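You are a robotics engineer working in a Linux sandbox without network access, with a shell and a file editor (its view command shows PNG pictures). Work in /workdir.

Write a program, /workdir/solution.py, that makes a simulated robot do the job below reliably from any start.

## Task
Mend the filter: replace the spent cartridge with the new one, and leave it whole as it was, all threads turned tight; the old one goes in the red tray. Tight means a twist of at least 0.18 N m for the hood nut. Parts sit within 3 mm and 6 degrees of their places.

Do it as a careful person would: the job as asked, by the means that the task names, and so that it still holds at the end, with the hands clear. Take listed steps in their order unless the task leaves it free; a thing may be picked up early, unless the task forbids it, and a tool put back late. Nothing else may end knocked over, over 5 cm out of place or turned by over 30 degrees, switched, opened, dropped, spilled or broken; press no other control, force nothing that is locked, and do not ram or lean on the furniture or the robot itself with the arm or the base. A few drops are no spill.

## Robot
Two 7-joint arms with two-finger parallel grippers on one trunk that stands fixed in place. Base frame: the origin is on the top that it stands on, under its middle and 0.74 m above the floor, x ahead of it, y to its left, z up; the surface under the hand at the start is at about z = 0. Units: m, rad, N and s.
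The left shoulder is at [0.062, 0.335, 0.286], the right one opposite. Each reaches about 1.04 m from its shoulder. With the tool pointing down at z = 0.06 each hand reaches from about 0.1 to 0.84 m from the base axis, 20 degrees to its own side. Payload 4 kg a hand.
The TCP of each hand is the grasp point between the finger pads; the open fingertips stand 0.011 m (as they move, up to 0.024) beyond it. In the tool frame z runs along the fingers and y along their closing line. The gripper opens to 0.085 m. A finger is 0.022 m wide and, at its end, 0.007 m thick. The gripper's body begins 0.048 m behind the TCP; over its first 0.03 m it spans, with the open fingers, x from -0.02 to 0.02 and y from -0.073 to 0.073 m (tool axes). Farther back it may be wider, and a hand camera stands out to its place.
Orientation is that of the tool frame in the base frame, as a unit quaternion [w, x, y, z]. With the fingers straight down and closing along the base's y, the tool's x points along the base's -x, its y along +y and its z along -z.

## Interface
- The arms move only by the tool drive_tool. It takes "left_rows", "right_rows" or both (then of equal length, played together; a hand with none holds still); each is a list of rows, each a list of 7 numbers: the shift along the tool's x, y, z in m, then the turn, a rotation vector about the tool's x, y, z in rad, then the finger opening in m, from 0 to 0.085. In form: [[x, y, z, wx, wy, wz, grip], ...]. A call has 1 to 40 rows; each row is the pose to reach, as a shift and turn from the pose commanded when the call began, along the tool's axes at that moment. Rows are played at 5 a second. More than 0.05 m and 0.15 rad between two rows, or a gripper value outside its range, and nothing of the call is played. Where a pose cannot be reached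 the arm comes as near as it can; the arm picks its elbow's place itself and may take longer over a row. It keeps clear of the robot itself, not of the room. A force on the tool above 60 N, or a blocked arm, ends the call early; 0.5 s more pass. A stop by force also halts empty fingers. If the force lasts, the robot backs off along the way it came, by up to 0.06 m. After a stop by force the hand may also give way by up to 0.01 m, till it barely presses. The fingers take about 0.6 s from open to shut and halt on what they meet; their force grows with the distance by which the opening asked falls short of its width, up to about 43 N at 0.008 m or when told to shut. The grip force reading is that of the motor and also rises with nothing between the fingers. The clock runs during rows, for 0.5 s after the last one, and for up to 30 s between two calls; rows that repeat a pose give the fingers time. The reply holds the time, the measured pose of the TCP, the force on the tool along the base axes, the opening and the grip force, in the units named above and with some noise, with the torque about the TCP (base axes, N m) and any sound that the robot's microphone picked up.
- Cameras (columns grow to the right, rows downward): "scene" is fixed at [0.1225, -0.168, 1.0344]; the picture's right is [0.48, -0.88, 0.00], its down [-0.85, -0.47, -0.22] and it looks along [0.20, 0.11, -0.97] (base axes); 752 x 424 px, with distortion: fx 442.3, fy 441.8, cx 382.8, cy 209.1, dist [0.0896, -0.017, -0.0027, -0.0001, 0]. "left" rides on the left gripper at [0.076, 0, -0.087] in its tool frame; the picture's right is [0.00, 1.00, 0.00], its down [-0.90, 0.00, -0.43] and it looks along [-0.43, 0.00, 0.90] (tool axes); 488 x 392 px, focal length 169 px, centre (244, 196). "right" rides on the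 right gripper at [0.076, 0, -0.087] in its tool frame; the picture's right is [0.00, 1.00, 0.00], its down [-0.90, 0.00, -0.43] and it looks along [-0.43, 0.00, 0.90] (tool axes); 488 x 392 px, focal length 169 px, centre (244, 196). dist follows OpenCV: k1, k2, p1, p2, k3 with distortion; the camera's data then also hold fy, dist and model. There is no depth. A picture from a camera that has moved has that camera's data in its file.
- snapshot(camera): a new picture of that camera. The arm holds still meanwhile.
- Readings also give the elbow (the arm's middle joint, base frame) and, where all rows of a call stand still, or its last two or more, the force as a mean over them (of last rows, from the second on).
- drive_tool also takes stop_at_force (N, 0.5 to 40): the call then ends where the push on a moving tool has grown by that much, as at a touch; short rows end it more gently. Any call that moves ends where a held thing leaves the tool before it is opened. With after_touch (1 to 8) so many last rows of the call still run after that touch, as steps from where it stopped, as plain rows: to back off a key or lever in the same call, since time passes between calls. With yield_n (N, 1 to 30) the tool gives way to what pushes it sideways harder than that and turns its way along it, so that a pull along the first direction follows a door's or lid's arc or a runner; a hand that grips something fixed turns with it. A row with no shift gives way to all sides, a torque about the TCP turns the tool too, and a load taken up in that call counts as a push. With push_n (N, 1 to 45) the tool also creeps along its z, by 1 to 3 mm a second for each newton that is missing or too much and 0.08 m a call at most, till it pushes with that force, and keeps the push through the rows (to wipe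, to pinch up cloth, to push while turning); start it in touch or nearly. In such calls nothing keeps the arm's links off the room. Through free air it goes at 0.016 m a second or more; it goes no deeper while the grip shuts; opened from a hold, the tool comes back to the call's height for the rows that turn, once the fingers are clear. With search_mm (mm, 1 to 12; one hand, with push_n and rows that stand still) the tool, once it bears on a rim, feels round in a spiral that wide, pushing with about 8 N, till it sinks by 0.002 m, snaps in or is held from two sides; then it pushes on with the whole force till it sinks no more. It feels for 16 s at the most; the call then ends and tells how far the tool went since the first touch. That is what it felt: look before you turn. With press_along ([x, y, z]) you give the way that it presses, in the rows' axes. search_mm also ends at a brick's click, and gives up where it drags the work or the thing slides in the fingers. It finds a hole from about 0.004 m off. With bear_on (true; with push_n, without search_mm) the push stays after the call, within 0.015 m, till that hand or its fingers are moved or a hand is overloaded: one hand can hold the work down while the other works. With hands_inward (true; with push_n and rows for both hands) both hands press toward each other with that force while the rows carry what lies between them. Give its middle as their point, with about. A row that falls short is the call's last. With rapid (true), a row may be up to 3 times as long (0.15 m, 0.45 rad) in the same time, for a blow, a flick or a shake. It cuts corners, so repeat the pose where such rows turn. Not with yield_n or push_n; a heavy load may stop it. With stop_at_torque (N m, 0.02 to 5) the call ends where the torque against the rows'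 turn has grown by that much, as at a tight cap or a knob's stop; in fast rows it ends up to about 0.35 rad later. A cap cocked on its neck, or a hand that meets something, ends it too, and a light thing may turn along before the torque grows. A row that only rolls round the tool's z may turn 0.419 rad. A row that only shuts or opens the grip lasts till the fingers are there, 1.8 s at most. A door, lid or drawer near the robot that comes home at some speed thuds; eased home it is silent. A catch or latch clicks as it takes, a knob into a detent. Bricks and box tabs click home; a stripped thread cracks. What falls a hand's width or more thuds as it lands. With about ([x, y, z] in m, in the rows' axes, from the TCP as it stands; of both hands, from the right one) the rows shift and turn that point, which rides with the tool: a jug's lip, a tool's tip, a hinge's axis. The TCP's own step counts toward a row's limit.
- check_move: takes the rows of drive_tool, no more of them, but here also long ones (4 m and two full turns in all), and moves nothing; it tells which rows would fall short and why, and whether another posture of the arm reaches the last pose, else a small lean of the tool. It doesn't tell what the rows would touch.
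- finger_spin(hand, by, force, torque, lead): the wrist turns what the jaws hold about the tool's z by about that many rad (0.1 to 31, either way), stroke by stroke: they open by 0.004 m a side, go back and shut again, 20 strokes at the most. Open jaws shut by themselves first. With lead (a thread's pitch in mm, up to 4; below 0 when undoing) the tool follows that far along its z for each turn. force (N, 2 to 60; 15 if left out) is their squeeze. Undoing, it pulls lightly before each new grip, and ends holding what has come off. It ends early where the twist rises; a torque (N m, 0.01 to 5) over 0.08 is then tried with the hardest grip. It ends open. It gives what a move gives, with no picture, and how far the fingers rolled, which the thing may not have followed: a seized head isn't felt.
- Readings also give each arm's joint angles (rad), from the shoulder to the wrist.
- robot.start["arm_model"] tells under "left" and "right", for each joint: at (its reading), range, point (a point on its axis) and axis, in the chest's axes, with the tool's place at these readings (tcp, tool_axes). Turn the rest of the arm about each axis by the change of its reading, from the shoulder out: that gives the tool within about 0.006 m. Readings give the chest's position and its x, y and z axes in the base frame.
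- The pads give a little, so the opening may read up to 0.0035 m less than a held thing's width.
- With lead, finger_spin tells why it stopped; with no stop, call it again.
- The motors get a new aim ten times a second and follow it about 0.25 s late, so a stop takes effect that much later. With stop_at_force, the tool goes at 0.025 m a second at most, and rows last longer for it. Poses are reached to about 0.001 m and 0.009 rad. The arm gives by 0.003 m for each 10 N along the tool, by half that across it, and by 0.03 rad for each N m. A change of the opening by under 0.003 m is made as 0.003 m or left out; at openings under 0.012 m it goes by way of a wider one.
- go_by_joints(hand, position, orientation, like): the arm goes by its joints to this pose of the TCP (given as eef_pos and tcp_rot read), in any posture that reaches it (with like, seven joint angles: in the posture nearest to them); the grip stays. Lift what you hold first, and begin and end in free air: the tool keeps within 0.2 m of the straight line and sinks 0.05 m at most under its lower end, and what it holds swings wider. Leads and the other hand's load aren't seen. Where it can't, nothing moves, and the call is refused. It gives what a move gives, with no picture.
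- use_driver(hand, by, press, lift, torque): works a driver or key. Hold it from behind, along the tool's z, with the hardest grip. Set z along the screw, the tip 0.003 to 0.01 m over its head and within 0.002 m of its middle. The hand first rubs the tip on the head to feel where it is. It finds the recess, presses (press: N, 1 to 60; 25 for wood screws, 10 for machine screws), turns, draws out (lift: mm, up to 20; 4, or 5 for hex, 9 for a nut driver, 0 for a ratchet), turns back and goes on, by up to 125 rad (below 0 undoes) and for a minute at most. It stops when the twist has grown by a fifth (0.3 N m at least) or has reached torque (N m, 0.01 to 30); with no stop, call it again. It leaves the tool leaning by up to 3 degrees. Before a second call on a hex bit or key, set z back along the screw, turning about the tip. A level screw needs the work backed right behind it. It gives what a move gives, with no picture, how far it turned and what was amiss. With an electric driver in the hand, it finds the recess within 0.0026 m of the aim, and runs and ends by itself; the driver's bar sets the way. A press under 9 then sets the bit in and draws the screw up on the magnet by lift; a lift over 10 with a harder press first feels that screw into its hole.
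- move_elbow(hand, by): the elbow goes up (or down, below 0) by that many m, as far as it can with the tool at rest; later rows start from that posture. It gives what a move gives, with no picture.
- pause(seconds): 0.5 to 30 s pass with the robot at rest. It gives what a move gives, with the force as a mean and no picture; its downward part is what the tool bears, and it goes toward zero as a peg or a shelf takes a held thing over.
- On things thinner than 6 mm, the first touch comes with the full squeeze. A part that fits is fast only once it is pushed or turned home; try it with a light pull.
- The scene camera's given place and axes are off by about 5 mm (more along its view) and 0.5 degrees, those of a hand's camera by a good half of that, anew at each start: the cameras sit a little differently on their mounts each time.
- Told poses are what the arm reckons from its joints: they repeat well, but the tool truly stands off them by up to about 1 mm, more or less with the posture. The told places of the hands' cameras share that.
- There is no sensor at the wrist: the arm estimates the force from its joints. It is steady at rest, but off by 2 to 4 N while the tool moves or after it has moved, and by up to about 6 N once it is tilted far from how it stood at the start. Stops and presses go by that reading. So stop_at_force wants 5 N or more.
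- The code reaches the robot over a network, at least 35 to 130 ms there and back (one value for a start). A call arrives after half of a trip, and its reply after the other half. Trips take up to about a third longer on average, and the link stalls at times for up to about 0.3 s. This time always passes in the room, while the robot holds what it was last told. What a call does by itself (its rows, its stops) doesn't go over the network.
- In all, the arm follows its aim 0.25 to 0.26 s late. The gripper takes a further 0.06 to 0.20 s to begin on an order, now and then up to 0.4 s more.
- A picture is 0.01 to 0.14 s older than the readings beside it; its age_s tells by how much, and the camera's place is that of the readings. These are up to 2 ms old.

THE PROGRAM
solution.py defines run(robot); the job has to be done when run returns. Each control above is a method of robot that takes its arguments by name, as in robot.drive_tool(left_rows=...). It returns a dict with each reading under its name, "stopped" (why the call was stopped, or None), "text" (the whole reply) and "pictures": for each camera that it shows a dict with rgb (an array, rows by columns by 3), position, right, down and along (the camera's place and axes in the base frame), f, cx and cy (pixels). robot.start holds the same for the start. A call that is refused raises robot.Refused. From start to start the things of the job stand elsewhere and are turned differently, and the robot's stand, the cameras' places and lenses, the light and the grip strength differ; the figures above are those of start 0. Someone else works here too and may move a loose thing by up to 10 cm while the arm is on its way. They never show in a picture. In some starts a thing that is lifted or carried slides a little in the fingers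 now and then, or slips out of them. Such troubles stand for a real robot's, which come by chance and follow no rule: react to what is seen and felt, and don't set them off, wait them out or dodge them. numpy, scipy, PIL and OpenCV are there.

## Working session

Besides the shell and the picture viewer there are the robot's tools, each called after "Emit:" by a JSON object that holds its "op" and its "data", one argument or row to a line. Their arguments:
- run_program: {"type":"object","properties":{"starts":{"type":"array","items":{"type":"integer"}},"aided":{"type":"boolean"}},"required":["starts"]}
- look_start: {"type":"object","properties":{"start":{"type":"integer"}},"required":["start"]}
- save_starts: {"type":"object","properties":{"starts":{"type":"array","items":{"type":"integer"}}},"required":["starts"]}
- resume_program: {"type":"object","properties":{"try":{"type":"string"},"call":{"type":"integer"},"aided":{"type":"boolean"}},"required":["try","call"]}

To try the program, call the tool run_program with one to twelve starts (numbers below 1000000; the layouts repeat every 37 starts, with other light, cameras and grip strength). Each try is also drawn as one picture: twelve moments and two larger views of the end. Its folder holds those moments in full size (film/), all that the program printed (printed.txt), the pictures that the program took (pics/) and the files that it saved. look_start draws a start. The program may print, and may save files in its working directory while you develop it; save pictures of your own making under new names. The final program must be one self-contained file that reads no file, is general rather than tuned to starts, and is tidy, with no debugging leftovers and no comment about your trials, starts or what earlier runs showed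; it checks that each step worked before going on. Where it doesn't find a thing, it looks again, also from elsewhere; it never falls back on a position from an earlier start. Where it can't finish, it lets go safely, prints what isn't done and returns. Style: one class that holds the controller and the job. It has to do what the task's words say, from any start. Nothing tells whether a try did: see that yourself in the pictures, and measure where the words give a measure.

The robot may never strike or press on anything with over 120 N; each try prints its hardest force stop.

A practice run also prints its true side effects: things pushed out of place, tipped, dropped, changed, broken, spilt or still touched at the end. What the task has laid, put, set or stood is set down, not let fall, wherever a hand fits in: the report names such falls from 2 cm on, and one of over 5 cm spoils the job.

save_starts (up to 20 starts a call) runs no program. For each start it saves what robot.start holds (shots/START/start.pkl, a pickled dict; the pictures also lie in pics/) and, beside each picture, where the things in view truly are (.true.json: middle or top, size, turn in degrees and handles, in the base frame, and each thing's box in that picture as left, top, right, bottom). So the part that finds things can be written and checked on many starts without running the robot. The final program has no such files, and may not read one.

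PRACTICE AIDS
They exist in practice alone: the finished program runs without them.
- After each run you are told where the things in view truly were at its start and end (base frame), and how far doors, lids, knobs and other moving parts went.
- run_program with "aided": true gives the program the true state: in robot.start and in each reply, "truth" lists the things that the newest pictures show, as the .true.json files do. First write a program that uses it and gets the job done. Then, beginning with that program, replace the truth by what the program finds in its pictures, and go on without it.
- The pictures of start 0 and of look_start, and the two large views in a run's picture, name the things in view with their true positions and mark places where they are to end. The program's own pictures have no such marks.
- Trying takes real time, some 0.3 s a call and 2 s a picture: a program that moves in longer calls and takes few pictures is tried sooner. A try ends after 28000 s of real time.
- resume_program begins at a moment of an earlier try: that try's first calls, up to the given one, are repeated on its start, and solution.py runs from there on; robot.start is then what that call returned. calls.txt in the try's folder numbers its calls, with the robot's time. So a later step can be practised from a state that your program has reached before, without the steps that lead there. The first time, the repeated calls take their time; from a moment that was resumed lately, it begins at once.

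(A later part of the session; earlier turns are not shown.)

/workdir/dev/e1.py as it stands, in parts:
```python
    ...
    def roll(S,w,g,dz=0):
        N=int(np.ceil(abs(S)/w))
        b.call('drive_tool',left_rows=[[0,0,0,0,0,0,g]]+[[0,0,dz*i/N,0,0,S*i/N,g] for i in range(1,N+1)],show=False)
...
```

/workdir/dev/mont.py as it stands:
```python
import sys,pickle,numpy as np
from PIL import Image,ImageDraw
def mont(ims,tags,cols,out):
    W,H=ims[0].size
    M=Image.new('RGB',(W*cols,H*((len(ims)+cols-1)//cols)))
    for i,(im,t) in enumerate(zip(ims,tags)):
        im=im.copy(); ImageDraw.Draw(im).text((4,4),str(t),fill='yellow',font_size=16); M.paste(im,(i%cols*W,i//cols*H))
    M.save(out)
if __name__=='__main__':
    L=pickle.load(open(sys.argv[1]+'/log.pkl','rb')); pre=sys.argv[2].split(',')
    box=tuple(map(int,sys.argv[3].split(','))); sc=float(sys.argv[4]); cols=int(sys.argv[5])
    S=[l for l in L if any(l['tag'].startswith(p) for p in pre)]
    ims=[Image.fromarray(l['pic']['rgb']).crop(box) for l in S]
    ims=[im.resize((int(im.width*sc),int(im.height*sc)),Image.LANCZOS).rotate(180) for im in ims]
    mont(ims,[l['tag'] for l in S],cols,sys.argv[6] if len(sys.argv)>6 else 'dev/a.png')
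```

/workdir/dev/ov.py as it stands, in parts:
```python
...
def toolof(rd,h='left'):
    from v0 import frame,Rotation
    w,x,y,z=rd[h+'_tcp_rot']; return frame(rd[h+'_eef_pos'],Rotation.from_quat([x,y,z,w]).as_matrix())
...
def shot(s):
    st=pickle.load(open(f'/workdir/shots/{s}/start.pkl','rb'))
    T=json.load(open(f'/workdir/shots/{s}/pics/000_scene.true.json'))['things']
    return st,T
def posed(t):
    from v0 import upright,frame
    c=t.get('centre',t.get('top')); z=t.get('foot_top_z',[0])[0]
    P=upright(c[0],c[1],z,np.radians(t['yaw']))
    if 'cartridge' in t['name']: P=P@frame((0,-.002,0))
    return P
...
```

View /workdir/dev/a.png

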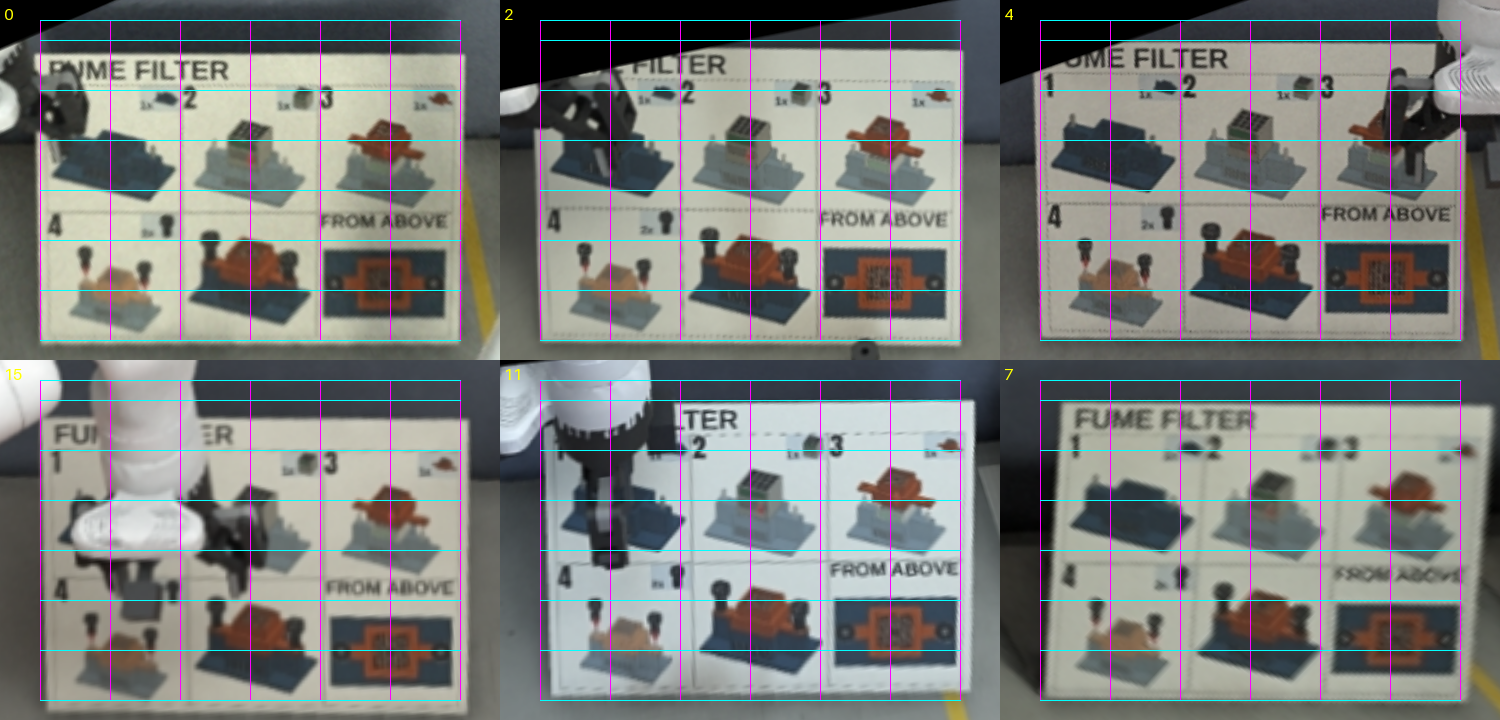

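```bash
cd /workdir/dev; cat > vis.py <<'E'
"""Replaces the spent cartridge of the fume filter and screws the hood back on."""
from types import SimpleNamespace as Record

import cv2
import numpy as np
from scipy.spatial.transform import Rotation

MM = 1e-3
TURN = 2 * np.pi


# ---------------------------------------------------------------- poses (4 x 4 matrices)

def spin(vector):
    return Rotation.from_rotvec(vector).as_matrix()


def frame(position=(0, 0, 0), axes=None):
    pose = np.eye(4)
    pose[:3, 3] = position
    if axes is not None:
        pose[:3, :3] = axes
    return pose


def upright(x=0.0, y=0.0, z=0.0, yaw=0.0):
    return frame((x, y, z), spin((0, 0, yaw)))


def turned(pose, yaw):
    """The pose turned about the vertical through its own origin."""
    return frame(pose[:3, 3], spin((0, 0, yaw)) @ pose[:3, :3])


def apply(pose, points):
    return np.asarray(points) @ pose[:3, :3].T + pose[:3, 3]


def heading(pose):
    return np.arctan2(pose[1, 0], pose[0, 0])


def wrap(angle, period=TURN):
    return (angle + period / 2) % period - period / 2


def gap(a, b):
    """The level distance between two poses."""
    return np.linalg.norm(a[:2, 3] - b[:2, 3])


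def ramp(x, zero, one):
    return np.clip((x - zero) / (one - zero), 0, 1)


# ---------------------------------------------------------------- shapes of the parts (mm)

TABLE, HAND, VAGUE, BLUE, ORANGE, RED, TAN, GREEN, DARK, PALE, BLACK = range(11)
# Each colour as log red/green, log blue/green and log brightness, against the table's grey.
TINT = np.array([(0, 0, 0), (0, 0, -1), (0, 0, 0), (-0.22, 0.23, -0.5), (0.57, -0.5, -0.5), (0.87, 0, -0.5),
                 (0.15, -0.28, -0.2), (-0.18, -0.16, -0.5), (0, 0.04, -0.9), (0, 0, 0.1), (0, 0.04, -1.7)])
# Hue and its tolerance in degrees, and the least saturation.
HUES = {BLUE: (134, 25, 0.18), ORANGE: (-41, 17, 0.42), RED: (0, 8, 0.45), TAN: (-62, 13, 0.2), GREEN: (-138, 25, 0.15)}


def box(colour, x0, x1, y0, y1, z0, z1):
    (x0, x1), (y0, y1) = sorted((x0, x1)), sorted((y0, y1))
    return colour, np.array([[x0, y0], [x1, y0], [x1, y1], [x0, y1]], float), z0, z1


def drum(colour, radius, z0, z1, x=0.0, sides=20):
    angles = np.arange(sides) * TURN / sides
    return colour, np.c_[x + radius * np.cos(angles), radius * np.sin(angles)], z0, z1


def shape(solids, spacing=2.5):
    """Turns coloured prisms into bounding planes, for casting rays, and into points along their edges."""
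    planes, first, corners, points, tangents = [], [], [], [], []
    for _, polygon, z0, z1 in solids:
        first.append(len(planes))
        planes += [(0, 0, 1, z1), (0, 0, -1, -z0)]
        for a, b in zip(polygon, np.roll(polygon, -1, 0)):
            normal = np.array([b[1] - a[1], a[0] - b[0]]) / np.linalg.norm(b - a)
            planes.append((*normal, 0, normal @ a))
            corners += [(*a, z0), (*a, z1)]
            for p, q in np.array([((*a, z0), (*b, z0)), ((*a, z1), (*b, z1)), ((*a, z0), (*a, z1))]):
                length = np.linalg.norm(q - p)
                count = int(length / spacing + 0.5)
                points += [p + (k + 0.5) / count * (q - p) for k in range(count)]
                tangents += [(q - p) / length] * count
    planes = np.array(planes, float)
    return Record(normals=planes[:, :3], offsets=planes[:, 3] * MM, first=np.array(first),
                  owner=np.searchsorted(first, np.arange(len(planes)), "right") - 1,
                  colours=np.array([solid[0] for solid in solids]), corners=np.array(corners) * MM,
                  points=np.array(points).reshape(-1, 3) * MM, tangents=np.array(tangents).reshape(-1, 3))


def both(solids):
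    return solids(1) + solids(-1)


CELLS = [box(DARK, x - 4.65, x + 4.65, y - 4.65, y + 4.65, 56, 56.05)
         for x in np.arange(-1.5, 2) * 11.25 for y in np.arange(-1.5, 2) * 11.25]
KEY = box(VAGUE, -3, 3, 25, 29, 0, 34)
SHAPES = {
    "tub": shape([box(BLUE, -70.4, 70.4, -40.4, 40.8, 0, 8.3), box(BLUE, -31, 31, -30.6, -26, 8.3, 46),
                  box(BLUE, -31, 31, 31, 34.8, 8.3, 46)]
                 + both(lambda k: [box(BLUE, 26 * k, 31 * k, -26, 31, 8.3, 46), box(BLUE, 5 * k, 26 * k, 26, 31, 8.3, 46),
                                   box(BLUE, 31 * k, 66.6 * k, -8.5, 8.5, 8.3, 46), drum(VAGUE, 3.4, 46, 66, 58 * k, 8)])),
    "hood": shape([box(ORANGE, -30.8, 30.8, -30.8, 30.8, 0, 21.8), box(ORANGE, -23.9, 23.9, -23.8, 23.8, 21.8, 40),
                   box(VAGUE, -21.5, 21.5, -21.5, 21.5, 40, 40.05)]
                  + both(lambda k: [box(ORANGE, 30.8 * k, 66.9 * k, -8.9, 8.9, 0, 6), drum(VAGUE, 4, 6, 6.05, 58 * k, 8)])),
    "nut": shape([drum(DARK, 12.55, 28.9, 41), drum(DARK, 7.75, 0, 28.9), drum(BLACK, 3.4, 41, 41.05, sides=12)]),
    "new cartridge": shape([box(PALE, -25.1, 25.1, -25.1, 25.1, 0, 56), box(GREEN, -21, 21, -25.15, -25.1, 40.2, 53.8),
                            KEY] + CELLS),
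    "spent cartridge": shape([box(TAN, -25.1, 25.1, -25.1, 25.1, 0, 56), KEY]),
    "tray": shape([box(RED, -60, 60, -50, 50, 0, 4)]
                  + both(lambda k: [box(RED, 61 * k, 65 * k, -46, 46, 0, 25), box(RED, -56, 56, 51 * k, 55 * k, 0, 25)])),
    "leaflet": shape([box(PALE, -210, 210, 0, 297, -3, 0), box(BLUE, -190, -85, 148, 195, 0, 0.1),
                      box(BLUE, -52, 52, 25, 62, 0, 0.1), box(ORANGE, -25, 30, 62, 98, 0, 0.1),
                      box(BLUE, 73, 195, 25, 93, 0, 0.1), box(ORANGE, 107, 161, 32, 86, 0, 0.2),
                      box(ORANGE, 115, 160, 185, 212, 0, 0.1)], spacing=12),
}
GRID = shape([box(PALE, -25.1, 25.1, -25.1, 25.1, 55.9, 56)] + CELLS)
LEANING = frame(axes=spin((np.radians(60), 0, 0)))
# How each part is searched for: its telling colours, points of the first of them, the step and the turn that repeats it.
LOOKS = {
    "tub": Record(colours=(BLUE,), anchors=[(0, 0, 20)], size=50, step=8, period=np.pi),
    "hood": Record(colours=(ORANGE,), anchors=[(0, 0, 25)], size=30, step=6, period=np.pi),
    "nut": Record(colours=(DARK,), anchors=[(0, 0, 30)], size=12, step=4, period=TURN),
    "new cartridge": Record(colours=(DARK,), anchors=[(0, 0, 56)], size=16, step=3, period=np.pi / 2),
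    "spent cartridge": Record(colours=(TAN,), anchors=[(0, 0, 40)], size=25, step=6, period=np.pi / 2),
    "tray": Record(colours=(RED,), anchors=[(0, 0, 12)], size=45, step=8, period=np.pi),
    "leaflet": Record(colours=(ORANGE, BLUE, PALE), anchors=[(134, 59, 0), (3, 80, 0)], size=22, step=8, period=TURN),
}


def part(kind, pose=None):
    return Record(kind=kind, shape=SHAPES[kind], pose=pose)


def fingertip(width):
    """How far the fingertips stand beyond the TCP at an opening."""
    return 0.0243 - 0.0572 * (0.996 - np.sqrt(1 - (width / 0.1143 - 0.087) ** 2))


def gripper(tool, width):
    """The gripper, a little oversize, as far as it hides things from its camera."""
    w, tip = width / 2 / MM, fingertip(width) / MM
    solids = [box(HAND, -21, 21, -60, 60, -80, -54)] + both(lambda k: [
        box(HAND, -12, 12, k * w, k * (w + 14), tip - 40, tip + 1),
        box(HAND, -15, 15, k * (w + 3), k * (w + 33), -60, tip - 38),
        box(HAND, -20, 20, k * max(w - 3, 4), k * (w + 17), -60, tip - 42),
        box(HAND, -20, 20, k * w * 0.75, k * (w + 38), -70, tip - 56)])
    return Record(shape=shape(solids, spacing=1e3), pose=tool)


# ---------------------------------------------------------------- pictures

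def make_view(picture, mount=np.eye(4), screens=()):
    """A picture without distortion, with its colours measured against the table; screens are what rides on the hand."""
    rgb = picture["rgb"]
    focal = np.array([picture["f"], picture.get("fy") or picture["f"]], float)
    centre = np.array([picture["cx"], picture["cy"]]) - 0.5
    if picture.get("dist") is not None:
        matrix = np.array([[focal[0], 0, centre[0]], [0, focal[1], centre[1]], [0, 0, 1]])
        rgb = cv2.undistort(rgb, matrix, np.array(picture["dist"], float))
    rgb = rgb.astype(np.float32)
    axes = Rotation.from_matrix(np.array([picture["right"], picture["down"], picture["along"]]).T).as_matrix()
    told = frame(picture["position"], axes)
    log = np.log(cv2.GaussianBlur(rgb, (0, 0), 0.6) + 8)
    tint = np.dstack([log[..., 0] - log[..., 1], log[..., 2] - log[..., 1], log.mean(2)])
    grey = (np.abs(tint[..., :2]) < 0.3).all(2) & (tint[..., 2] > 4.3) & (tint[..., 2] < 5.25)
    tint -= np.median(tint[grey] if grey.any() else tint.reshape(-1, 3), 0)
    return Record(rgb=rgb, tint=tint, focal=focal, centre=centre, told=told, pose=told @ mount, screens=list(screens))


def project(view, points):
    seen = (points - view.pose[:3, 3]) @ view.pose[:3, :3]
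    return seen[..., :2] / np.maximum(seen[..., 2:], 1e-3) * view.focal + view.centre


def rays(view, pixels):
    return np.c_[(pixels - view.centre) / view.focal, np.ones(len(pixels))] @ view.pose[:3, :3].T


def sample(image, pixels):
    pixels = np.ascontiguousarray(pixels, np.float32)
    if pixels.ndim == 2:
        return cv2.remap(image, pixels[None], None, cv2.INTER_LINEAR)[0]
    return cv2.remap(image, pixels, None, cv2.INTER_LINEAR)


def lattice(xs, ys):
    return np.stack(np.meshgrid(xs, ys), -1)


def cast(view, things, pixels):
    """Depth, colour and normal of the first surface behind each pixel, be it a thing's or the table's."""
    eye, ways = view.pose[:3, 3], rays(view, pixels)
    depth = np.minimum(eye[2] / np.maximum(-ways[:, 2], 1e-6), 10.0)
    colour, normal = np.full(len(ways), TABLE), np.tile([0.0, 0, 1], (len(ways), 1))
    for thing in things:
        body = thing.shape
        normals = body.normals @ thing.pose[:3, :3].T
        slope = ways @ normals.T
        slope[np.abs(slope) < 1e-9] = 1e-9
        reach = (body.offsets - normals @ (eye - thing.pose[:3, 3])) / slope
        entry = np.where(slope < 0, reach, -1.0)
        near = np.maximum.reduceat(entry, body.first, 1)
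        far = np.minimum.reduceat(np.where(slope > 0, reach, 1e9), body.first, 1)
        near[(near >= far) | (near < 0)] = 1e9
        hit = np.flatnonzero(near.min(1) < depth)
        solid = near[hit].argmin(1)
        face = np.where(body.owner == solid[:, None], entry[hit], -2).argmax(1)
        depth[hit], colour[hit], normal[hit] = near[hit, solid], body.colours[solid], normals[face]
    return Record(depth=depth, colour=colour, normal=normal, point=eye + ways * depth[:, None])


def likeness(view, colour):
    """How much each pixel looks like a colour, from 0 to 1."""
    red, blue, light = np.moveaxis(view.tint, 2, 0)
    saturation = np.hypot(red, blue)
    if colour == DARK:
        return ramp(saturation, 0.35, 0.2) * ramp(light, 0.5, -1.3)
    if colour == PALE:
        return ramp(saturation, 0.2, 0.1) * ramp(light, -0.1, 0.3)
    hue, tolerance, least = HUES[colour]
    off = np.abs(wrap(np.degrees(np.arctan2(blue, red)) - hue, 360))
    return ramp(off, 1.6 * tolerance, tolerance) * ramp(saturation, 0.55 * least, least)


def open_pixels(view, screens):
    """1 where none of the screens is in the picture, else 0."""
    height, width = view.rgb.shape[:2]
    pixels = lattice(np.arange(1.5, width, 4), np.arange(1.5, height, 4))
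    free = cast(view, screens, pixels.reshape(-1, 2)).colour.reshape(pixels.shape[:2]) == TABLE
    free = cv2.resize(free.astype(np.float32), (width, height), interpolation=cv2.INTER_NEAREST)
    return free * (view.rgb.max(2) > 0)


# ---------------------------------------------------------------- finding a part by its colours

def best_shift(view, maps, group, shifts):
    """The level shift at which the group's colours agree best with the picture's, and that agreement."""
    bare = group[0].kind == "new cartridge" and group[0].pose[2, 2] > 0.9
    if bare:
        group = [Record(shape=GRID, pose=group[0].pose)]
    corners = project(view, np.vstack([apply(t.pose, t.shape.corners) for t in group]))
    low, high = corners.min(0), corners.max(0)
    margin = 0 if bare else 0.15 * (high - low).max()
    pixels = lattice(*np.linspace(low - margin, high + margin, 26).T).reshape(-1, 2)
    hit = cast(view, group, pixels)
    used = (hit.colour != VAGUE) & ~(bare & (hit.colour == TABLE))
    if used.sum() < 20:
        return 0.0, shifts[0]
    seen = sample(maps.image, project(view, hit.point[used] + np.c_[shifts, np.zeros(len(shifts))][:, None]))
    weight = seen[..., 0]
    total = weight.sum(1, keepdims=True) + 1e-6
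    scores = 0
    for k, colour in enumerate(maps.colours):
        wanted = (hit.colour[used] == colour) | ((colour == DARK) & (hit.colour[used] == BLACK))
        a, b = (x - (weight * x).sum(1, keepdims=True) / total for x in (wanted[None], seen[..., k + 1]))
        spread = ((weight * a * a).sum(1) + 1e-6) * ((weight * b * b).sum(1) + 0.004 * total[:, 0])
        scores = scores + (weight * a * b).sum(1) / np.sqrt(spread) * ramp(weight @ wanted / max(wanted.sum(), 1), 0.1, 0.6)
    return scores.max() / len(maps.colours), shifts[scores.argmax()]


def blobs(view, maps, looks, height, centre, radius, count):
    """The level places near a centre where a patch of the first colour stands out."""
    cell = min(0.005, 0.5 * looks.step * MM)
    span = np.arange(-radius, radius, cell)
    places = lattice(centre[0] + span, centre[1] + span)
    seen = sample(maps.image, project(view, np.dstack([places, np.full(places.shape[:2], height)])))
    plan = np.ascontiguousarray(seen[..., 1])
    if looks is LOOKS["new cartridge"]:
        plan = cv2.morphologyEx(-plan, cv2.MORPH_TOPHAT, np.ones((5, 5)))
    plan *= seen[..., 0]
    sigma = 0.7 * looks.size * MM / cell
    peak = cv2.GaussianBlur(plan, (0, 0), sigma) - cv2.GaussianBlur(plan, (0, 0), 2 * sigma)
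    tops = np.argwhere((peak == cv2.dilate(peak, np.ones((int(2 * sigma) | 1,) * 2))) & (peak > 0.008))
    return [places[i, j] for i, j in sorted(tops, key=lambda ij: -peak[tuple(ij)])[:count]]


def search(view, group, screens, centre=None, radius=0.0):
    """Moves a group of parts on the table to where it looks most likely, and gives that likeness.

    It is sought within the radius of the centre, or else right around where it is thought to be."""
    lead = group[0]
    looks = LOOKS[lead.kind]
    colours = list(dict.fromkeys(c for t in group if t is lead or t.kind == "hood" for c in LOOKS[t.kind].colours))
    layers = [open_pixels(view, screens)] + [cv2.GaussianBlur(likeness(view, c), (0, 0), 0.7) for c in colours]
    maps = Record(colours=colours, image=np.dstack(layers).astype(np.float32))
    rides = [np.linalg.inv(lead.pose) @ t.pose for t in group]
    steps = lattice(np.arange(-4, 5), np.arange(-4, 5)).reshape(-1, 2) * looks.step * MM
    round_one = lead.kind == "nut" and abs(lead.pose[2, 2]) > 0.9

    def placed(pose):
        return [Record(kind=t.kind, shape=t.shape, pose=pose @ ride) for t, ride in zip(group, rides)]

    def best(poses, shifts):
        results = [(*best_shift(view, maps, placed(pose), shifts), pose) for pose in poses]
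        score, shift, pose = max(results, key=lambda r: r[0])
        return score, upright(*shift) @ pose

    def polish(pose, scale):
        return best([turned(pose, yaw * scale) for yaw in ((0,) if round_one else (-0.24, -0.12, 0, 0.12, 0.24))], steps * scale)

    starts = [polish(lead.pose, 1.0)[1]] if centre is None else []
    for anchor in np.array(looks.anchors) * MM if centre is not None else ():
        period = looks.period if abs(lead.pose[2, 2]) > 0.9 else TURN
        poses = [turned(lead.pose, yaw) for yaw in ((0,) if round_one else np.arange(-period / 2, period / 2, 0.2))]
        for place in blobs(view, maps, looks, apply(lead.pose, anchor)[2], centre, radius, 6):
            starts.append(best([upright(*(place - apply(pose, anchor)[:2])) @ pose for pose in poses], steps)[1])
    if not starts:
        return 0.0
    score, pose = max((polish(polish(pose, 0.5)[1], 0.2) for pose in starts), key=lambda r: r[0])
    for thing, ride in zip(group, rides):
        thing.pose = pose @ ride
    return score


# ---------------------------------------------------------------- measuring a part by its edges

def outline(view, scene, thing):
    """The points on a part's edges that show in the picture, with their normals and the colours on both sides."""
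    points = apply(thing.pose, thing.shape.points)
    pixels = project(view, points)
    along = project(view, points + thing.shape.tangents @ thing.pose[:3, :3].T * MM) - pixels
    length = np.linalg.norm(along, axis=1)
    depth = (points - view.pose[:3, 3]) @ view.pose[:3, 2]
    facing = length * depth / view.focal[0] / MM
    inside = (pixels > 4).all(1) & (pixels < np.array(view.rgb.shape[1::-1]) - 5).all(1)
    k = np.flatnonzero(inside & (depth > 0.02) & (facing > 0.3))
    across = along[k][:, ::-1] * (1, -1) / length[k, None]
    a, b = (cast(view, scene + view.screens, pixels[k] + side * across) for side in (-0.05, 0.05))
    ridge = ((a.normal * b.normal).sum(1) < 0.8) & (((b.normal - a.normal) * (b.point - a.point)).sum(1) > 0)
    shows = (np.abs(np.minimum(a.depth, b.depth) - depth[k]) < 0.0006) \
        & ((a.colour != b.colour) | (np.abs(a.depth - b.depth) > 0.002) | ridge) \
        & ~np.isin(a.colour, (HAND, VAGUE)) & ~np.isin(b.colour, (HAND, VAGUE))
    k = k[shows]
    return Record(points=points[k], pixels=pixels[k], across=across[shows], change=TINT[b.colour[shows]] - TINT[a.colour[shows]],
                  weight=np.minimum(facing[k], 1))


def match(view, edge, reach):
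    """How many pixels across from each outline point a fitting edge lies in the picture, and how clear it is."""
    offsets = np.arange(-reach - 2, reach + 2.01, 0.5)
    line = edge.pixels[:, None] + offsets[:, None] * edge.across[:, None]
    rgb = sum(sample(view.rgb, line + k * edge.across[:, None, ::-1] * (1, -1)) for k in (-1, 0, 1)) / 3
    slope = np.sqrt(((rgb[:, 2:] - rgb[:, :-2]) ** 2).mean(2))
    tint = sample(view.tint, line)
    change, wanted = tint[:, 8:] - tint[:, :-8], edge.change.copy()
    wanted[np.hypot(wanted[:, 0], wanted[:, 1]) > 0.1, 2] = 0
    fitting = ramp((change * wanted[:, None]).sum(2) / ((wanted ** 2).sum(1)[:, None] + 1e-6), 0.1, 0.35)
    crease = np.linalg.norm(wanted, axis=1) < 0.15
    fitting[crease] = 0.6 * ramp(np.hypot(change[crease, :, 0], change[crease, :, 1]), 0.35, 0.15)
    here, before, after, offsets = slope[:, 3:-3], slope[:, 2:-4], slope[:, 4:-2], offsets[4:-4]
    clear = fitting * here ** 2 / (here ** 2 + 36) * ((here >= before) & (here > after))
    pick = np.arange(len(clear)), (clear * np.sqrt(here) * np.exp(-(offsets / reach) ** 2)).argmax(1)
    here, before, after = here[pick], before[pick], after[pick]
    return offsets[pick[1]] + 0.25 * np.clip((after - before) / np.maximum(2 * here - before - after, 1e-3), -1, 1), clear[pick]


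def fit(views, scene, movers, reaches=(4, 3, 2, 2, 1.5)):
    """Moves groups of parts or cameras till the parts' outlines lie on the edges in the pictures.

    Each mover is a group and how far it is likely to be off, along and about its axes. Each moved part is left with
    `fitted`, the share of its outline that was found."""
    spread = np.concatenate([np.array(s, float) for _, s in movers]) + 1e-7
    total = np.zeros(len(spread))
    things = [t for t in scene if any(t is member for group, _ in movers for member in group)]
    for reach in reaches:
        slopes, offsets, weights = [np.zeros((0, len(spread)))], [np.zeros(0)], [np.zeros(0)]
        for thing in things:
            found = shown = 0.0
            for view in views:
                edge = outline(view, scene, thing)
                if not len(edge.points):
                    continue
                offset, clear = match(view, edge, reach)
                seen = (edge.points - view.pose[:3, 3]) @ view.pose[:3, :3]
                across = edge.across * view.focal
                pull = np.c_[across, -(across * seen[:, :2]).sum(1) / seen[:, 2]] / seen[:, 2:] @ view.pose[:3, :3].T
                slope = np.zeros((len(pull), len(spread)))
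                for i, (group, _) in enumerate(movers):
                    for member, anchor, sign in ((thing, group[0].pose, 1), (view, view.pose, -1)):
                        if any(member is other for other in group):
                            lever = np.cross(edge.points - anchor[:3, 3], pull)
                            slope[:, 6 * i:6 * i + 6] = sign * np.c_[pull @ anchor[:3, :3], lever @ anchor[:3, :3]]
                slopes.append(slope)
                offsets.append(offset)
                weights.append(clear * edge.weight)
                found += edge.weight @ ((clear > 0.2) & (np.abs(offset) < 1))
                shown += edge.weight.sum()
            thing.fitted = found / max(shown, 20)
        slope, offset, weight = np.vstack(slopes), np.concatenate(offsets), np.concatenate(weights)
        step = np.zeros(len(spread))
        for soft in np.geomspace(reach, 0.3 * reach, 6):
            w = weight / (1 + ((offset - slope @ step) / soft) ** 2) ** 2
            step = np.linalg.solve(slope.T @ (slope * w[:, None]) + np.diag(spread ** -2.0),
                                   slope.T @ (w * offset) - total / spread ** 2)
        total += step
        for (group, _), change in zip(movers, step.reshape(-1, 6)):
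            motion = frame(change[:3], spin(change[3:]))
            shared = group[0].pose @ motion @ np.linalg.inv(group[0].pose)
            for member in group:
                member.pose = shared @ member.pose if hasattr(member, "shape") else member.pose @ motion
E
cat > t6.py <<'E'
from ov import *
from vis import *
import time,sys
NM={'tub':'filter tub','new cartridge':'new cartridge','tray':'red tray','leaflet':'fume filter leaflet'}
for s in range(int(sys.argv[1]),37,2):
    st,T=shot(s); out=f'{s:2d}'; t0=time.time()
    V={c:make_view(st['pictures'][c],screens=[] if c=='scene' else [gripper(toolof(st,c),.085)]) for c in('scene','left','right')}
    lf=None
    for k in ('leaflet','tub','tray','new cartridge'):
        out+=' |'+k[:3]; best=(0,None)
        tt=[t for t in T if t['name']==NM[k]]
        for c,v in V.items():
            g=[part(k,LEANING if k=='leaflet' else np.eye(4))]
            if k=='tub': g+=[part('hood',upright(z=.046)),part('nut',upright(.058,0,.052)),part('nut',upright(-.058,0,.052))]
            sc=search(v,g,v.screens+([lf] if lf else []),np.array([.45,.1]),.75)
            if sc>best[0]: best=(sc,g[0])
            if tt:
                P=posed(tt[0])
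                if k=='leaflet': P=P@frame((0,-.0965,0))
                e=gap(P,g[0].pose)*1e3; ye=np.degrees(wrap(heading(P)-heading(g[0].pose),LOOKS[k].period))
                out+=' %.2f'%sc+(' %2.0f%+3.0f'%(e,ye) if e<30 else ' XXXXX')
            else: out+=' %.2f  ?   '%sc
        if k=='leaflet': lf=best[1]
    print(out,'%.0fs'%(time.time()-t0),flush=True)
E
(OMP_NUM_THREADS=1 python3 t6.py 0 > o0.txt & OMP_NUM_THREADS=1 python3 t6.py 1 > o1.txt; wait); sort -n o0.txt o1.txt
```

```text
 0 |lea 0.45  7 +1 0.59  7 +2 0.69  6 -1 |tub 0.25 XXXXX 0.34 XXXXX 0.95  2 -0 |tra 0.97  1 +4 0.97  3 -1 0.47 XXXXX |new 0.33 11 -1 0.74  3 -1 0.64  3 +1 12s
 1 |lea 0.49  5 -6 0.71 17 +1 0.56  8 -2 |tub 0.90  3 +1 0.89  2 -2 0.93  3 +0 |tra 0.97  6 +1 0.97  2 -0 0.92  7+13 |new 0.67  3 -1 0.71  2 +1 0.34 XXXXX 12s
 2 |lea 0.52  4 +2 0.58 12 +1 0.50  7 -4 |tub 0.92  5 -0 0.91  3 +1 0.93  4 -0 |tra 0.97  4 +2 0.96  4 +0 0.95  5 -1 |new 0.67  6 -1 0.75  7 -1 0.77  4 +0 13s
 3 |lea 0.61  9 +2 0.56 24 -0 0.61  5 -1 |tub 0.89 13 +0 0.90 10 +1 0.91  4 -1 |tra 0.96 13 +3 0.96  6 -1 0.95  2 -2 |new 0.64 13 +1 0.64  8 +1 0.65  2 -1 13s
 4 |lea 0.46 15 +5 0.56 10 -2 0.64  8 -2 |tub 0.93  3 +1 0.90  4 -1 0.88  4 +1 |tra 0.97  2 -1 0.98  2 -2 0.51 XXXXX |new 0.73  4 -1 0.72  4 +1 0.72  6 +1 14s
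 5 |lea 0.43 11 +7 0.61 19 +3 0.59  5 -2 |tub 0.35 XXXXX 0.89  5 -0 0.92  1 -2 |tra 0.97  3 +0 0.97  3 -1 0.92  9+13 |new 0.65  5 -0 0.70  4 +1 0.27 XXXXX 12s
 6 |lea 0.64 19 -0 0.62 10 +5 0.61 15 -2 |tub 0.90  8 -1 0.83  3 -2 0.81 14 +3 |tra 0.96 10 +1 0.97  6 -0 0.95 15 +2 |new 0.64  8 +0 0.75  5 -0 0.64  8 +0 12s
 7 |lea 0.46 12 -0 0.40 27-17 0.42  7 +2 |tub 0.89  4 +3 0.88  1 +1 0.91  3 +0 |tra 0.95  5 -3 0.95  5 -2 0.46 XXXXX |new 0.37  3 +0 0.42  1 -1 0.30 XXXXX 13s
 8 |lea 0.66 21 +1 0.58 17 +1 0.62 13 -2 |tub 0.91  9 +1 0.86  3 +0 0.42 XXXXX |tra 0.97 10 -1 0.95  4 +1 0.46 XXXXX |new 0.45 22 -2 0.40 10 +3 0.71  4 -2 12s
 9 |lea 0.62  ?    0.37  ?    0.36  ?    |tub 0.91 13 +0 0.86  2 +1 0.94  9 +1 |tra 0.97 12 +2 0.72 XXXXX 0.61 XXXXX |new 0.30 XXXXX 0.40 XXXXX 0.22 XXXXX 12s
10 |lea 0.58  ?    0.34  ?    0.32  ?    |tub 0.92 17 +0 0.90  3 -2 0.88  5 -3 |tra 0.97 19 -3 0.95  5 +0 0.51 XXXXX |new 0.41 XXXXX 0.44 11 +0 0.33 XXXXX 11s
11 |lea 0.44 15 -0 0.47 12 +1 0.36 XXXXX |tub 0.28 XXXXX 0.89  3 -1 0.93  5 +1 |tra 0.96 11 -1 0.95  8 -3 0.71 XXXXX |new 0.27 XXXXX 0.43 13 +1 0.30  9 +1 12s
12 |lea 0.47 12 +2 0.63 20 -2 0.62 11 +0 |tub 0.92  5 +2 0.91  3 +1 0.90  6 -1 |tra 0.97  5 +0 0.97  9 -1 0.90  9 -5 |new 0.71  5 -1 0.78  4 -1 0.68  7 +2 12s
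13 |lea 0.47 11 -1 0.58 18 +1 0.45  3 -3 |tub 0.90  3 -1 0.90  9 +1 0.94  2 +0 |tra 0.97  7 +0 0.98  6 -4 0.52 XXXXX |new 0.62  2 +0 0.26 XXXXX 0.41 XXXXX 12s
14 |lea 0.62  ?    0.32  ?    0.33  ?    |tub 0.90  9 +2 0.95  3 +2 0.87  4 -3 |tra 0.97  6 -1 0.92  3 -3 0.72 13 +6 |new 0.65  8 +1 0.72  0 +1 0.61  1 -0 11s
15 |lea 0.50 11 +0 0.72  9 -0 0.33 XXXXX |tub 0.90 13 +1 0.77  5 +2 0.33 XXXXX |tra 0.96 12 +2 0.96  4 -1 0.47 XXXXX |new 0.24 XXXXX 0.59  2 -1 0.63  1 +0 10s
16 |lea 0.49  2 -5 0.67 16 +0 0.30 XXXXX |tub 0.89  3 -2 0.90  5 -0 0.25 XXXXX |tra 0.98  4 +1 0.96  4 +0 0.52 XXXXX |new 0.62  3 -0 0.30 XXXXX 0.32 XXXXX 10s
17 |lea 0.41 24 +4 0.54 17 +1 0.48  9 -0 |tub 0.89  8 +1 0.87  7 +1 0.89  7 +0 |tra 0.96  5 +2 0.94  5 -3 0.95  7 +3 |new 0.41  8 +0 0.71  7 -1 0.67 12 -1 11s
18 |lea 0.70 17 -1 0.65 13 -1 0.63  8 +2 |tub 0.91  8 +0 0.86  5 +8 0.92  3 +1 |tra 0.97 10 -0 0.80 21 +7 0.77 23-19 |new 0.68  7 -0 0.26 XXXXX 0.46  8 +1 12s
19 |lea 0.48 21 +2 0.64  7 +2 0.73 23 +3 |tub 0.90  8 -1 0.88  9 +0 0.88  4 +1 |tra 0.96  6 -1 0.96  9 -1 0.97 14 +1 |new 0.63 10 +0 0.69  7 -1 0.62  3 -1 12s
20 |lea 0.57 19 +0 0.61 11 +2 0.56 12 -2 |tub 0.91  8 -0 0.89  1 -2 0.94  3 -0 |tra 0.97  7 -1 0.96  3 -4 0.79 27-13 |new 0.40 13 +5 0.46 11 +1 0.51 14 +1 12s
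21 |lea 0.44 XXXXX 0.63 14 -0 0.46 XXXXX |tub 0.94 11 -1 0.89  6 -1 0.93  5 +1 |tra 0.96 14 +2 0.97  7 -0 0.86  4 -5 |new 0.68 11 +1 0.25 XXXXX 0.39 XXXXX 11s
22 |lea 0.52 19 -3 0.59  9 -2 0.63  5 -3 |tub 0.90  6 -1 0.93  4 -2 0.88  2 +1 |tra 0.97  4 -3 0.96  3 +0 0.96  4 +1 |new 0.36 11 +1 0.32 XXXXX 0.51 10 -0 12s
23 |lea 0.40  7 -1 0.58 12 +0 0.48 14 +4 |tub 0.30 XXXXX 0.90  5 +1 0.92  3 -0 |tra 0.97  9 -1 0.96  5 +1 0.93  7 +1 |new 0.60  6 +0 0.29 XXXXX 0.71  2 -1 12s
24 |lea 0.52  8 -3 0.45 XXXXX 0.52  9 +2 |tub 0.90 10 -0 0.91  8 -0 0.90  3 -1 |tra 0.97  9 -2 0.21 XXXXX 0.97  7 -1 |new 0.39 17 +2 0.39 XXXXX 0.45 10 +0 12s
25 |lea 0.62  5 +1 0.68 13 +4 0.63  8 -2 |tub 0.91  5 -2 0.36 XXXXX 0.20 XXXXX |tra 0.96  5 +2 0.97  2 +2 0.45 XXXXX |new 0.65  6 +2 0.75  2 +0 0.77  9 +2 11s
26 |lea 0.40  5 +1 0.56 21 -1 0.60  9 +3 |tub 0.92 17 +1 0.85  1 -1 0.89  3 +1 |tra 0.96 13 +1 0.97  4 -3 0.97  8 +0 |new 0.68 16 -0 0.75  1 -1 0.66  3 +0 11s
27 |lea 0.51 13 +0 0.60  9 -2 0.58  9 -7 |tub 0.33 XXXXX 0.37 XXXXX 0.89  4 -1 |tra 0.97 10 +1 0.98  5 +1 0.95  1 +2 |new 0.65 12 -1 0.74  6 +0 0.68  4 +0 12s
28 |lea 0.23 11 +9 0.52  7 +2 0.58 11 +2 |tub 0.91  6 -2 0.19 XXXXX 0.48  3 -0 |tra 0.96  5 -1 0.96  1 -1 0.98  3 -1 |new 0.68  6 -0 0.14 XXXXX 0.33 11 -2 12s
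29 |lea 0.64  4 -1 0.43 XXXXX 0.38 13 +2 |tub 0.77  6 -0 0.92  1 -0 0.89  1 -1 |tra 0.95  2 -2 0.93  6 -4 0.46 XXXXX |new 0.22 XXXXX 0.68  3 +1 0.69  2 +1 12s
30 |lea 0.49  ?    0.26  ?    0.34  ?    |tub 0.89  3 -1 0.91  4 +0 0.89 12 -1 |tra 0.97  0 +2 0.94  2 -0 0.48 XXXXX |new 0.31 XXXXX 0.63  3 -2 0.29 XXXXX 12s
31 |lea 0.60 10 +2 0.61 12 +6 0.50  4 +6 |tub 0.90  4 +1 0.65  5-22 0.90  4 -4 |tra 0.97  3 -1 0.97  3 +2 0.48 XXXXX |new 0.65  3 -0 0.43 21 +2 0.33 XXXXX 12s
32 |lea 0.64  ?    0.33  ?    0.38  ?    |tub 0.89 10 +1 0.92  2 +0 0.88  9 +0 |tra 0.97 12 -2 0.94  6 -2 0.95 19-87 |new 0.48 10 +3 0.65  2 +2 0.26 XXXXX 12s
33 |lea 0.54 19 +1 0.44 16 +1 0.57 22 +4 |tub 0.90 11 +1 0.86  7 +1 0.94  5 -3 |tra 0.97 11 -1 0.97  3 +1 0.43 XXXXX |new 0.45 22 +2 0.75  6 +1 0.58 15 -0 11s
34 |lea 0.34  8 -5 0.57 22 +4 0.33 XXXXX |tub 0.87  6 -2 0.91  3 -2 0.96  7 +2 |tra 0.96  5 -0 0.95  1 -0 0.48 XXXXX |new 0.58  7 -0 0.24 XXXXX 0.36 XXXXX 12s
35 |lea 0.53  4 +8 0.62 14 -1 0.67  6 -2 |tub 0.88  5 +0 0.89  3 -1 0.75 14 +0 |tra 0.97  7 -1 0.96  1 -0 0.95  8 +3 |new 0.67  9 +1 0.66  3 -0 0.74  5 +1 12s
36 |lea 0.59  7 +1 0.59  6 +1 0.40 XXXXX |tub 0.32 XXXXX 0.91  3 -1 0.94  4 +2 |tra 0.96  8 +2 0.98  4 +1 0.48 XXXXX |new 0.45  7 -2 0.23 XXXXX 0.41 XXXXX 11s
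```

```bash
cd /workdir/dev; python3 - <<'E'
s=open('vis.py').read()
s=s.replace('ramp(light, -0.1, 0.3)','ramp(light, -0.6, 0.4)')
s=s.replace('size=16, step=3, period','size=16, step=2, period')
s=s.replace('colours=(ORANGE, BLUE, PALE)','colours=(ORANGE, PALE)')
s=s.replace('''for t in group if t is lead or t.kind == "hood" for c''','''for t in group if t is lead or t.kind == "tub" for c''')
s=s.replace('''    steps = lattice(np.arange(-4, 5), np.arange(-4, 5)).reshape(-1, 2) * looks.step * MM
''','''    span = np.arange(-4, 5) if looks.step > 3 else np.arange(-8, 9)
    steps = lattice(span, span).reshape(-1, 2) * looks.step * MM
''')
s=s.replace('cell = min(0.005, 0.5 * looks.step * MM)','cell = max(0.0015, 0.5 * looks.step * MM)')
s=s.replace('np.arange(-period / 2, period / 2, 0.2)','np.arange(-period / 2, period / 2, 0.16)')
open('vis.py','w').write(s)
s=open('t6.py').read()
s=s.replace("if k=='tub': g+=[part('hood',upright(z=.046)),","if k=='tub': g=[part('hood',upright(z=.046))]+g+[")
s=s.replace("            if sc>best[0]","            fit([v],g,[(g,(.01,.01,0,0,0,.1) if k!='leaflet' else (.02,0,0,0,0,0))]); ft=g[0].fitted\n            if sc>best[0]")
s=s.replace("out+=' %.2f'%sc+","out+=' %2.0f/%2.0f'%(sc*100,ft*100)+")
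open('t6.py','w').write(s)
E
(OMP_NUM_THREADS=1 python3 t6.py 0 > o0.txt & OMP_NUM_THREADS=1 python3 t6.py 1 > o1.txt; wait); sort -n o0.txt o1.txt
```

```text
 0 |lea 56/42  2 -1 60/43 13 +1 67/19 11 -6 |tub 88/51  1 +1 31/ 7 XXXXX 95/51  4 -1 |tra 97/37  7 +1 97/62  2 +0 47/ 6 XXXXX |new 34/56 12 +1 74/83  3 +0 64/76  4 -0 14s
 1 |lea 58/38  8 -4 68/42 17 +1 59/36 10 -2 |tub 90/71  4 -1 89/56  2 -1 94/77  3 -0 |tra 97/30  6 +2 97/28  4 +0 90/35 14+89 |new 68/80  3 -0 71/81  2 -0 35/20 XXXXX 13s
 2 |lea 54/47  4 +2 55/36 12 +1 57/40 10 -4 |tub 92/69  5 +0 91/71  4 +0 93/77  3 +0 |tra 97/34  2 +0 96/35  1 +0 95/56  7 -0 |new 66/95  6 +0 75/68  7 +0 77/87  4 +0 15s
 3 |lea 53/47  7 +1 61/31 21 +3 54/35  2 -6 |tub 89/77 13 +0 91/72  9 +0 91/78  4 -0 |tra 97/35 15 -0 97/37  6 -0 95/35  7 +2 |new 64/87 13 -0 65/66  8 -1 66/81  2 -1 14s
 4 |lea 46/43 10 +2 56/50  4 -2 65/37 11 -2 |tub 92/69  3 -0 90/66  3 -0 89/60  4 -0 |tra 96/39  3 +0 98/62  2 +0 51/ 6 XXXXX |new 72/84  4 -1 73/80  4 -0 72/82  7 -0 14s
 5 |lea 44/44 10 -1 62/33 25 +2 58/31  7 -1 |tub 89/56  4 -0 89/70  4 -0 92/74  1 -0 |tra 96/34  7 -1 97/39  6 -0 91/31  4 +2 |new 65/85  5 -0 72/80  4 -0 33/13 XXXXX 13s
 6 |lea 63/36 20 -1 56/32 13 +6 69/37 11 +3 |tub 90/57  7 -0 87/78  6 -0 80/88  9 -0 |tra 96/35  3 +0 97/32  7 +0 96/38 13 +0 |new 65/85  8 +0 75/82  5 -0 64/83  8 +0 11s
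 7 |lea 61/59 13 -0 45/ 9 XXXXX 45/ 9 XXXXX |tub 89/50  2 +0 88/57  2 +0 90/60  3 -0 |tra 95/43  3 -0 95/27  7 +0 46/ 9 XXXXX |new 36/44  4 +1 41/44  2 -0 31/20 XXXXX 14s
 8 |lea 59/45 21 +1 60/44 16 +3 61/25 14 +4 |tub 91/59  9 -0 87/52  4 +1 47/ 4 XXXXX |tra 97/39 10 -0 95/39  1 +0 47/24 XXXXX |new 64/85 10 -1 64/89  2 -0 72/72  4 -1 14s
 9 |lea 0.62  ?    0.42  ?    0.47  ?    |tub 91/56 14 +1 86/64  2 +1 92/65  9 -1 |tra 97/39 11 +0 72/19 XXXXX 60/29 XXXXX |new 31/32 XXXXX 52/47  7 +0 29/24 XXXXX 12s
10 |lea 0.61  ?    0.42  ?    0.37  ?    |tub 92/68 17 -1 90/61  3 -0 88/46  7 +0 |tra 97/32 17 -3 94/31  8 -0 51/13 25 -3 |new 41/20 XXXXX 63/78  4 +0 33/19 XXXXX 13s
11 |lea 51/57 16 -1 58/27 17 -1 47/10 XXXXX |tub 89/61 11 -0 90/77  3 -0 93/60  4 +0 |tra 96/35  5 -0 95/35  7 -1 70/ 5 XXXXX |new 32/24 XXXXX 63/73  3 +0 65/90  4 +1 14s
12 |lea 47/39 11 -1 60/24 16 -2 66/37  8 -1 |tub 92/60  5 +1 91/54  4 +1 90/71  5 +1 |tra 97/51  5 +2 97/46  6 +0 89/26 11-10 |new 71/85  6 +1 78/85  3 +0 68/67  7 +0 13s
13 |lea 52/43 11 -1 58/24 24 +2 51/40 10 -0 |tub 91/63  1 -0 91/51  8 -0 94/90  2 -0 |tra 97/39  7 -1 98/45 10 -3 52/13 XXXXX |new 63/94  2 -0 27/23 XXXXX 38/23 XXXXX 13s
14 |lea 0.61  ?    0.40  ?    0.43  ?    |tub 90/73  9 +1 95/70  3 +0 89/46  2 +1 |tra 97/32  4 +1 92/41  8 +1 72/34 26 +6 |new 64/82  8 +0 72/71  0 -1 61/61  1 -1 12s
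15 |lea 63/54 11 +0 70/46  8 -0 47/ 2 XXXXX |tub 90/59 14 +1 86/85  1 +0  0/ 0 XXXXX |tra 96/33 11 +1 96/30  2 -3 46/ 5 XXXXX |new 30/32 XXXXX 59/72  2 -1 63/69  1 -0 11s
16 |lea 57/47  2 -4 65/39 13 +0 43/30 XXXXX |tub 89/60  3 -0 90/73  5 +0  0/ 0 XXXXX |tra 98/37  4 -1 96/28  4 +4 52/11 XXXXX |new 62/77  3 -1 30/12 XXXXX 39/28 XXXXX 12s
17 |lea 42/40 22 +2 49/34 14 -1 49/17 XXXXX |tub 90/72  9 +1 90/68  6 +1 11/ 9 XXXXX |tra 96/47  3 +1 94/42  3 +0 45/ 8 XXXXX |new 67/80  5 +0 71/82  6 -1 26/18 XXXXX 14s
18 |lea 59/38 15 -0 58/29 14 -2 67/29 10 +2 |tub 91/63  9 -0 89/64  4 -1 92/71  4 +0 |tra 97/32 10 -0 80/13 20+12 73/24 20 +4 |new 68/96  8 +0 25/15 XXXXX 69/85  4 +1 13s
19 |lea 47/34 17 -4 71/43  9 +3 67/21 15 -5 |tub 90/72  8 -1 89/55  8 -0 88/62  5 -0 |tra 96/34  6 -1 96/38  6 +0 97/48 13 -1 |new 63/81 10 -0 70/75  7 +0 63/79  2 +1 13s
20 |lea 56/40 20 +0 58/35 10 -4 56/40 10 -2 |tub 91/60  8 +0 89/62  2 -1 94/60  3 -0 |tra 97/33  8 +1 96/43  2 -0 79/20 20-13 |new 61/78  5 +0 70/82  1 -1 75/84  3 -0 13s
21 |lea 52/32 XXXXX 66/27 14 -1 45/ 6 XXXXX |tub 94/61 11 +0 89/68  6 +0 93/62  5 +0 |tra 96/39  9 +0 97/29  9 -0 87/25  7 +5 |new 68/89 11 +0 25/14 XXXXX 39/ 4 XXXXX 12s
22 |lea 49/22 18 +4 56/47 16 -1 63/45  3 -3 |tub 90/53  6 -1 94/63  4 -0 89/81  2 -0 |tra 97/29  6 -1 95/35  4 -0 96/48  1 +0 |new 64/93  7 -0 32/11 XXXXX 71/84  2 +0 13s
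23 |lea 48/54  5 -2 66/51 12 +0 47/ 6 XXXXX |tub 89/62  7 -0 90/72  4 +1 92/57  2 +0 |tra 97/37 12 +0 96/32  5 +0 93/37  3 -0 |new 60/64  6 +1 31/23 XXXXX 71/88  3 -0 13s
24 |lea 52/35 14 -5 46/ 8 XXXXX 52/25  8 -5 |tub 90/72  8 -0 91/57  6 -1 89/62  4 -0 |tra 97/37  9 -1 22/ 8 XXXXX 97/42  7 -0 |new 64/88  9 +0 38/21 XXXXX 64/91  3 +0 13s
25 |lea 49/40  6 +0 68/26 16 +5 56/56 12 -2 |tub 91/63  5 -0 30/12 XXXXX  8/16 XXXXX |tra 96/36  2 +1 97/45  2 -0 46/ 5 XXXXX |new 65/85  6 +0 76/86  2 -0 77/77  9 +0 13s
26 |lea 37/14 XXXXX 51/49  8 -3 60/33  6 -5 |tub 92/63 16 -0 85/83  1 -0 90/57  3 +0 |tra 96/27 13 +2 98/33  3 +0 97/41  7 +0 |new 67/80 16 -0 77/89  1 -0 66/82  3 -0 13s
27 |lea 57/41 18 -1 67/23  5 -2 59/40 14 -7 |tub 89/60 12 -0 26/ 5 XXXXX 90/72  4 +0 |tra 97/35 10 -0 98/21  5 -0 94/46  5 -0 |new 65/83 12 +0 74/85  6 -0 68/69  4 +0 14s
28 |lea 36/ 7 XXXXX 56/37  5 -2 55/33  2 +3 |tub 91/55  5 -1 25/19 XXXXX 47/ 0  3 -2 |tra 96/44  8 -1 96/37  2 -0 97/45  2 +0 |new 68/72  6 -0 16/21 XXXXX 41/31 22 -1 13s
29 |lea 68/33  5 -1 46/14 XXXXX 42/15 XXXXX |tub 77/56  6 +1 92/75  1 +1 90/76  4 +0 |tra 95/36  4 +1 93/36  1 -0 46/12 XXXXX |new 28/19 XXXXX 69/83  3 +1 70/63  2 +0 14s
30 |lea 0.60  ?    0.35  ?    0.41  ?    |tub 89/57  3 +1 92/62  3 -1 89/57 15 +1 |tra 97/19  2 -3 94/46  5 +0 48/ 8 XXXXX |new 32/14 XXXXX 62/57  3 -0 30/18 XXXXX 13s
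31 |lea 58/24  5 -8 56/23 12 +4 54/24  8 +6 |tub 90/55  4 -0 89/70  3 -0 90/73  6 -0 |tra 97/31  1 +0 97/34  2 +0 47/ 9 XXXXX |new 64/89  3 -0 51/45 10 +0 31/23 XXXXX 13s
32 |lea 0.69  ?    0.39  ?    0.36  ?    |tub 90/48  9 +1 92/62  2 +0 89/48 12 +0 |tra 97/29 17 -0 94/33  2 -0 96/22  9 -4 |new 55/42 11 -0 64/63  2 -0 28/27 XXXXX 13s
33 |lea 42/42 11 +2 46/12 XXXXX 47/24 22 -7 |tub 90/55  9 -0 86/61  5 -0 95/72  4 +0 |tra 96/33 10 +1 97/29  1 -0 44/ 9 XXXXX |new 68/85 10 +0 76/82  6 +0 73/93  5 +0 13s
34 |lea 46/29  9 -6 53/46 12 +1 49/14 XXXXX |tub 87/74  6 -0 93/75  2 -0 96/80  6 +0 |tra 96/46  5 +0 95/44  3 +0 48/ 6 XXXXX |new 58/47  7 +1 30/15 XXXXX 35/13 XXXXX 14s
35 |lea 44/31 13 +6 61/53 14 -2 61/47  6 -1 |tub 88/55  7 +0 90/78  2 -0 79/89  8 +0 |tra 97/36  6 -0 96/36  3 -1 95/39  5 +0 |new 67/86  9 +0 66/69  3 -0 74/96  5 +1 14s
36 |lea 52/38  6 +2 52/34  8 -2 50/18 XXXXX |tub 91/60 11 +0 91/62  4 -0 94/82  5 +0 |tra 96/27 10 +5 97/35  2 +3 47/ 5 XXXXX |new 64/82  9 +0 29/19 XXXXX 42/22 XXXXX 14s
```

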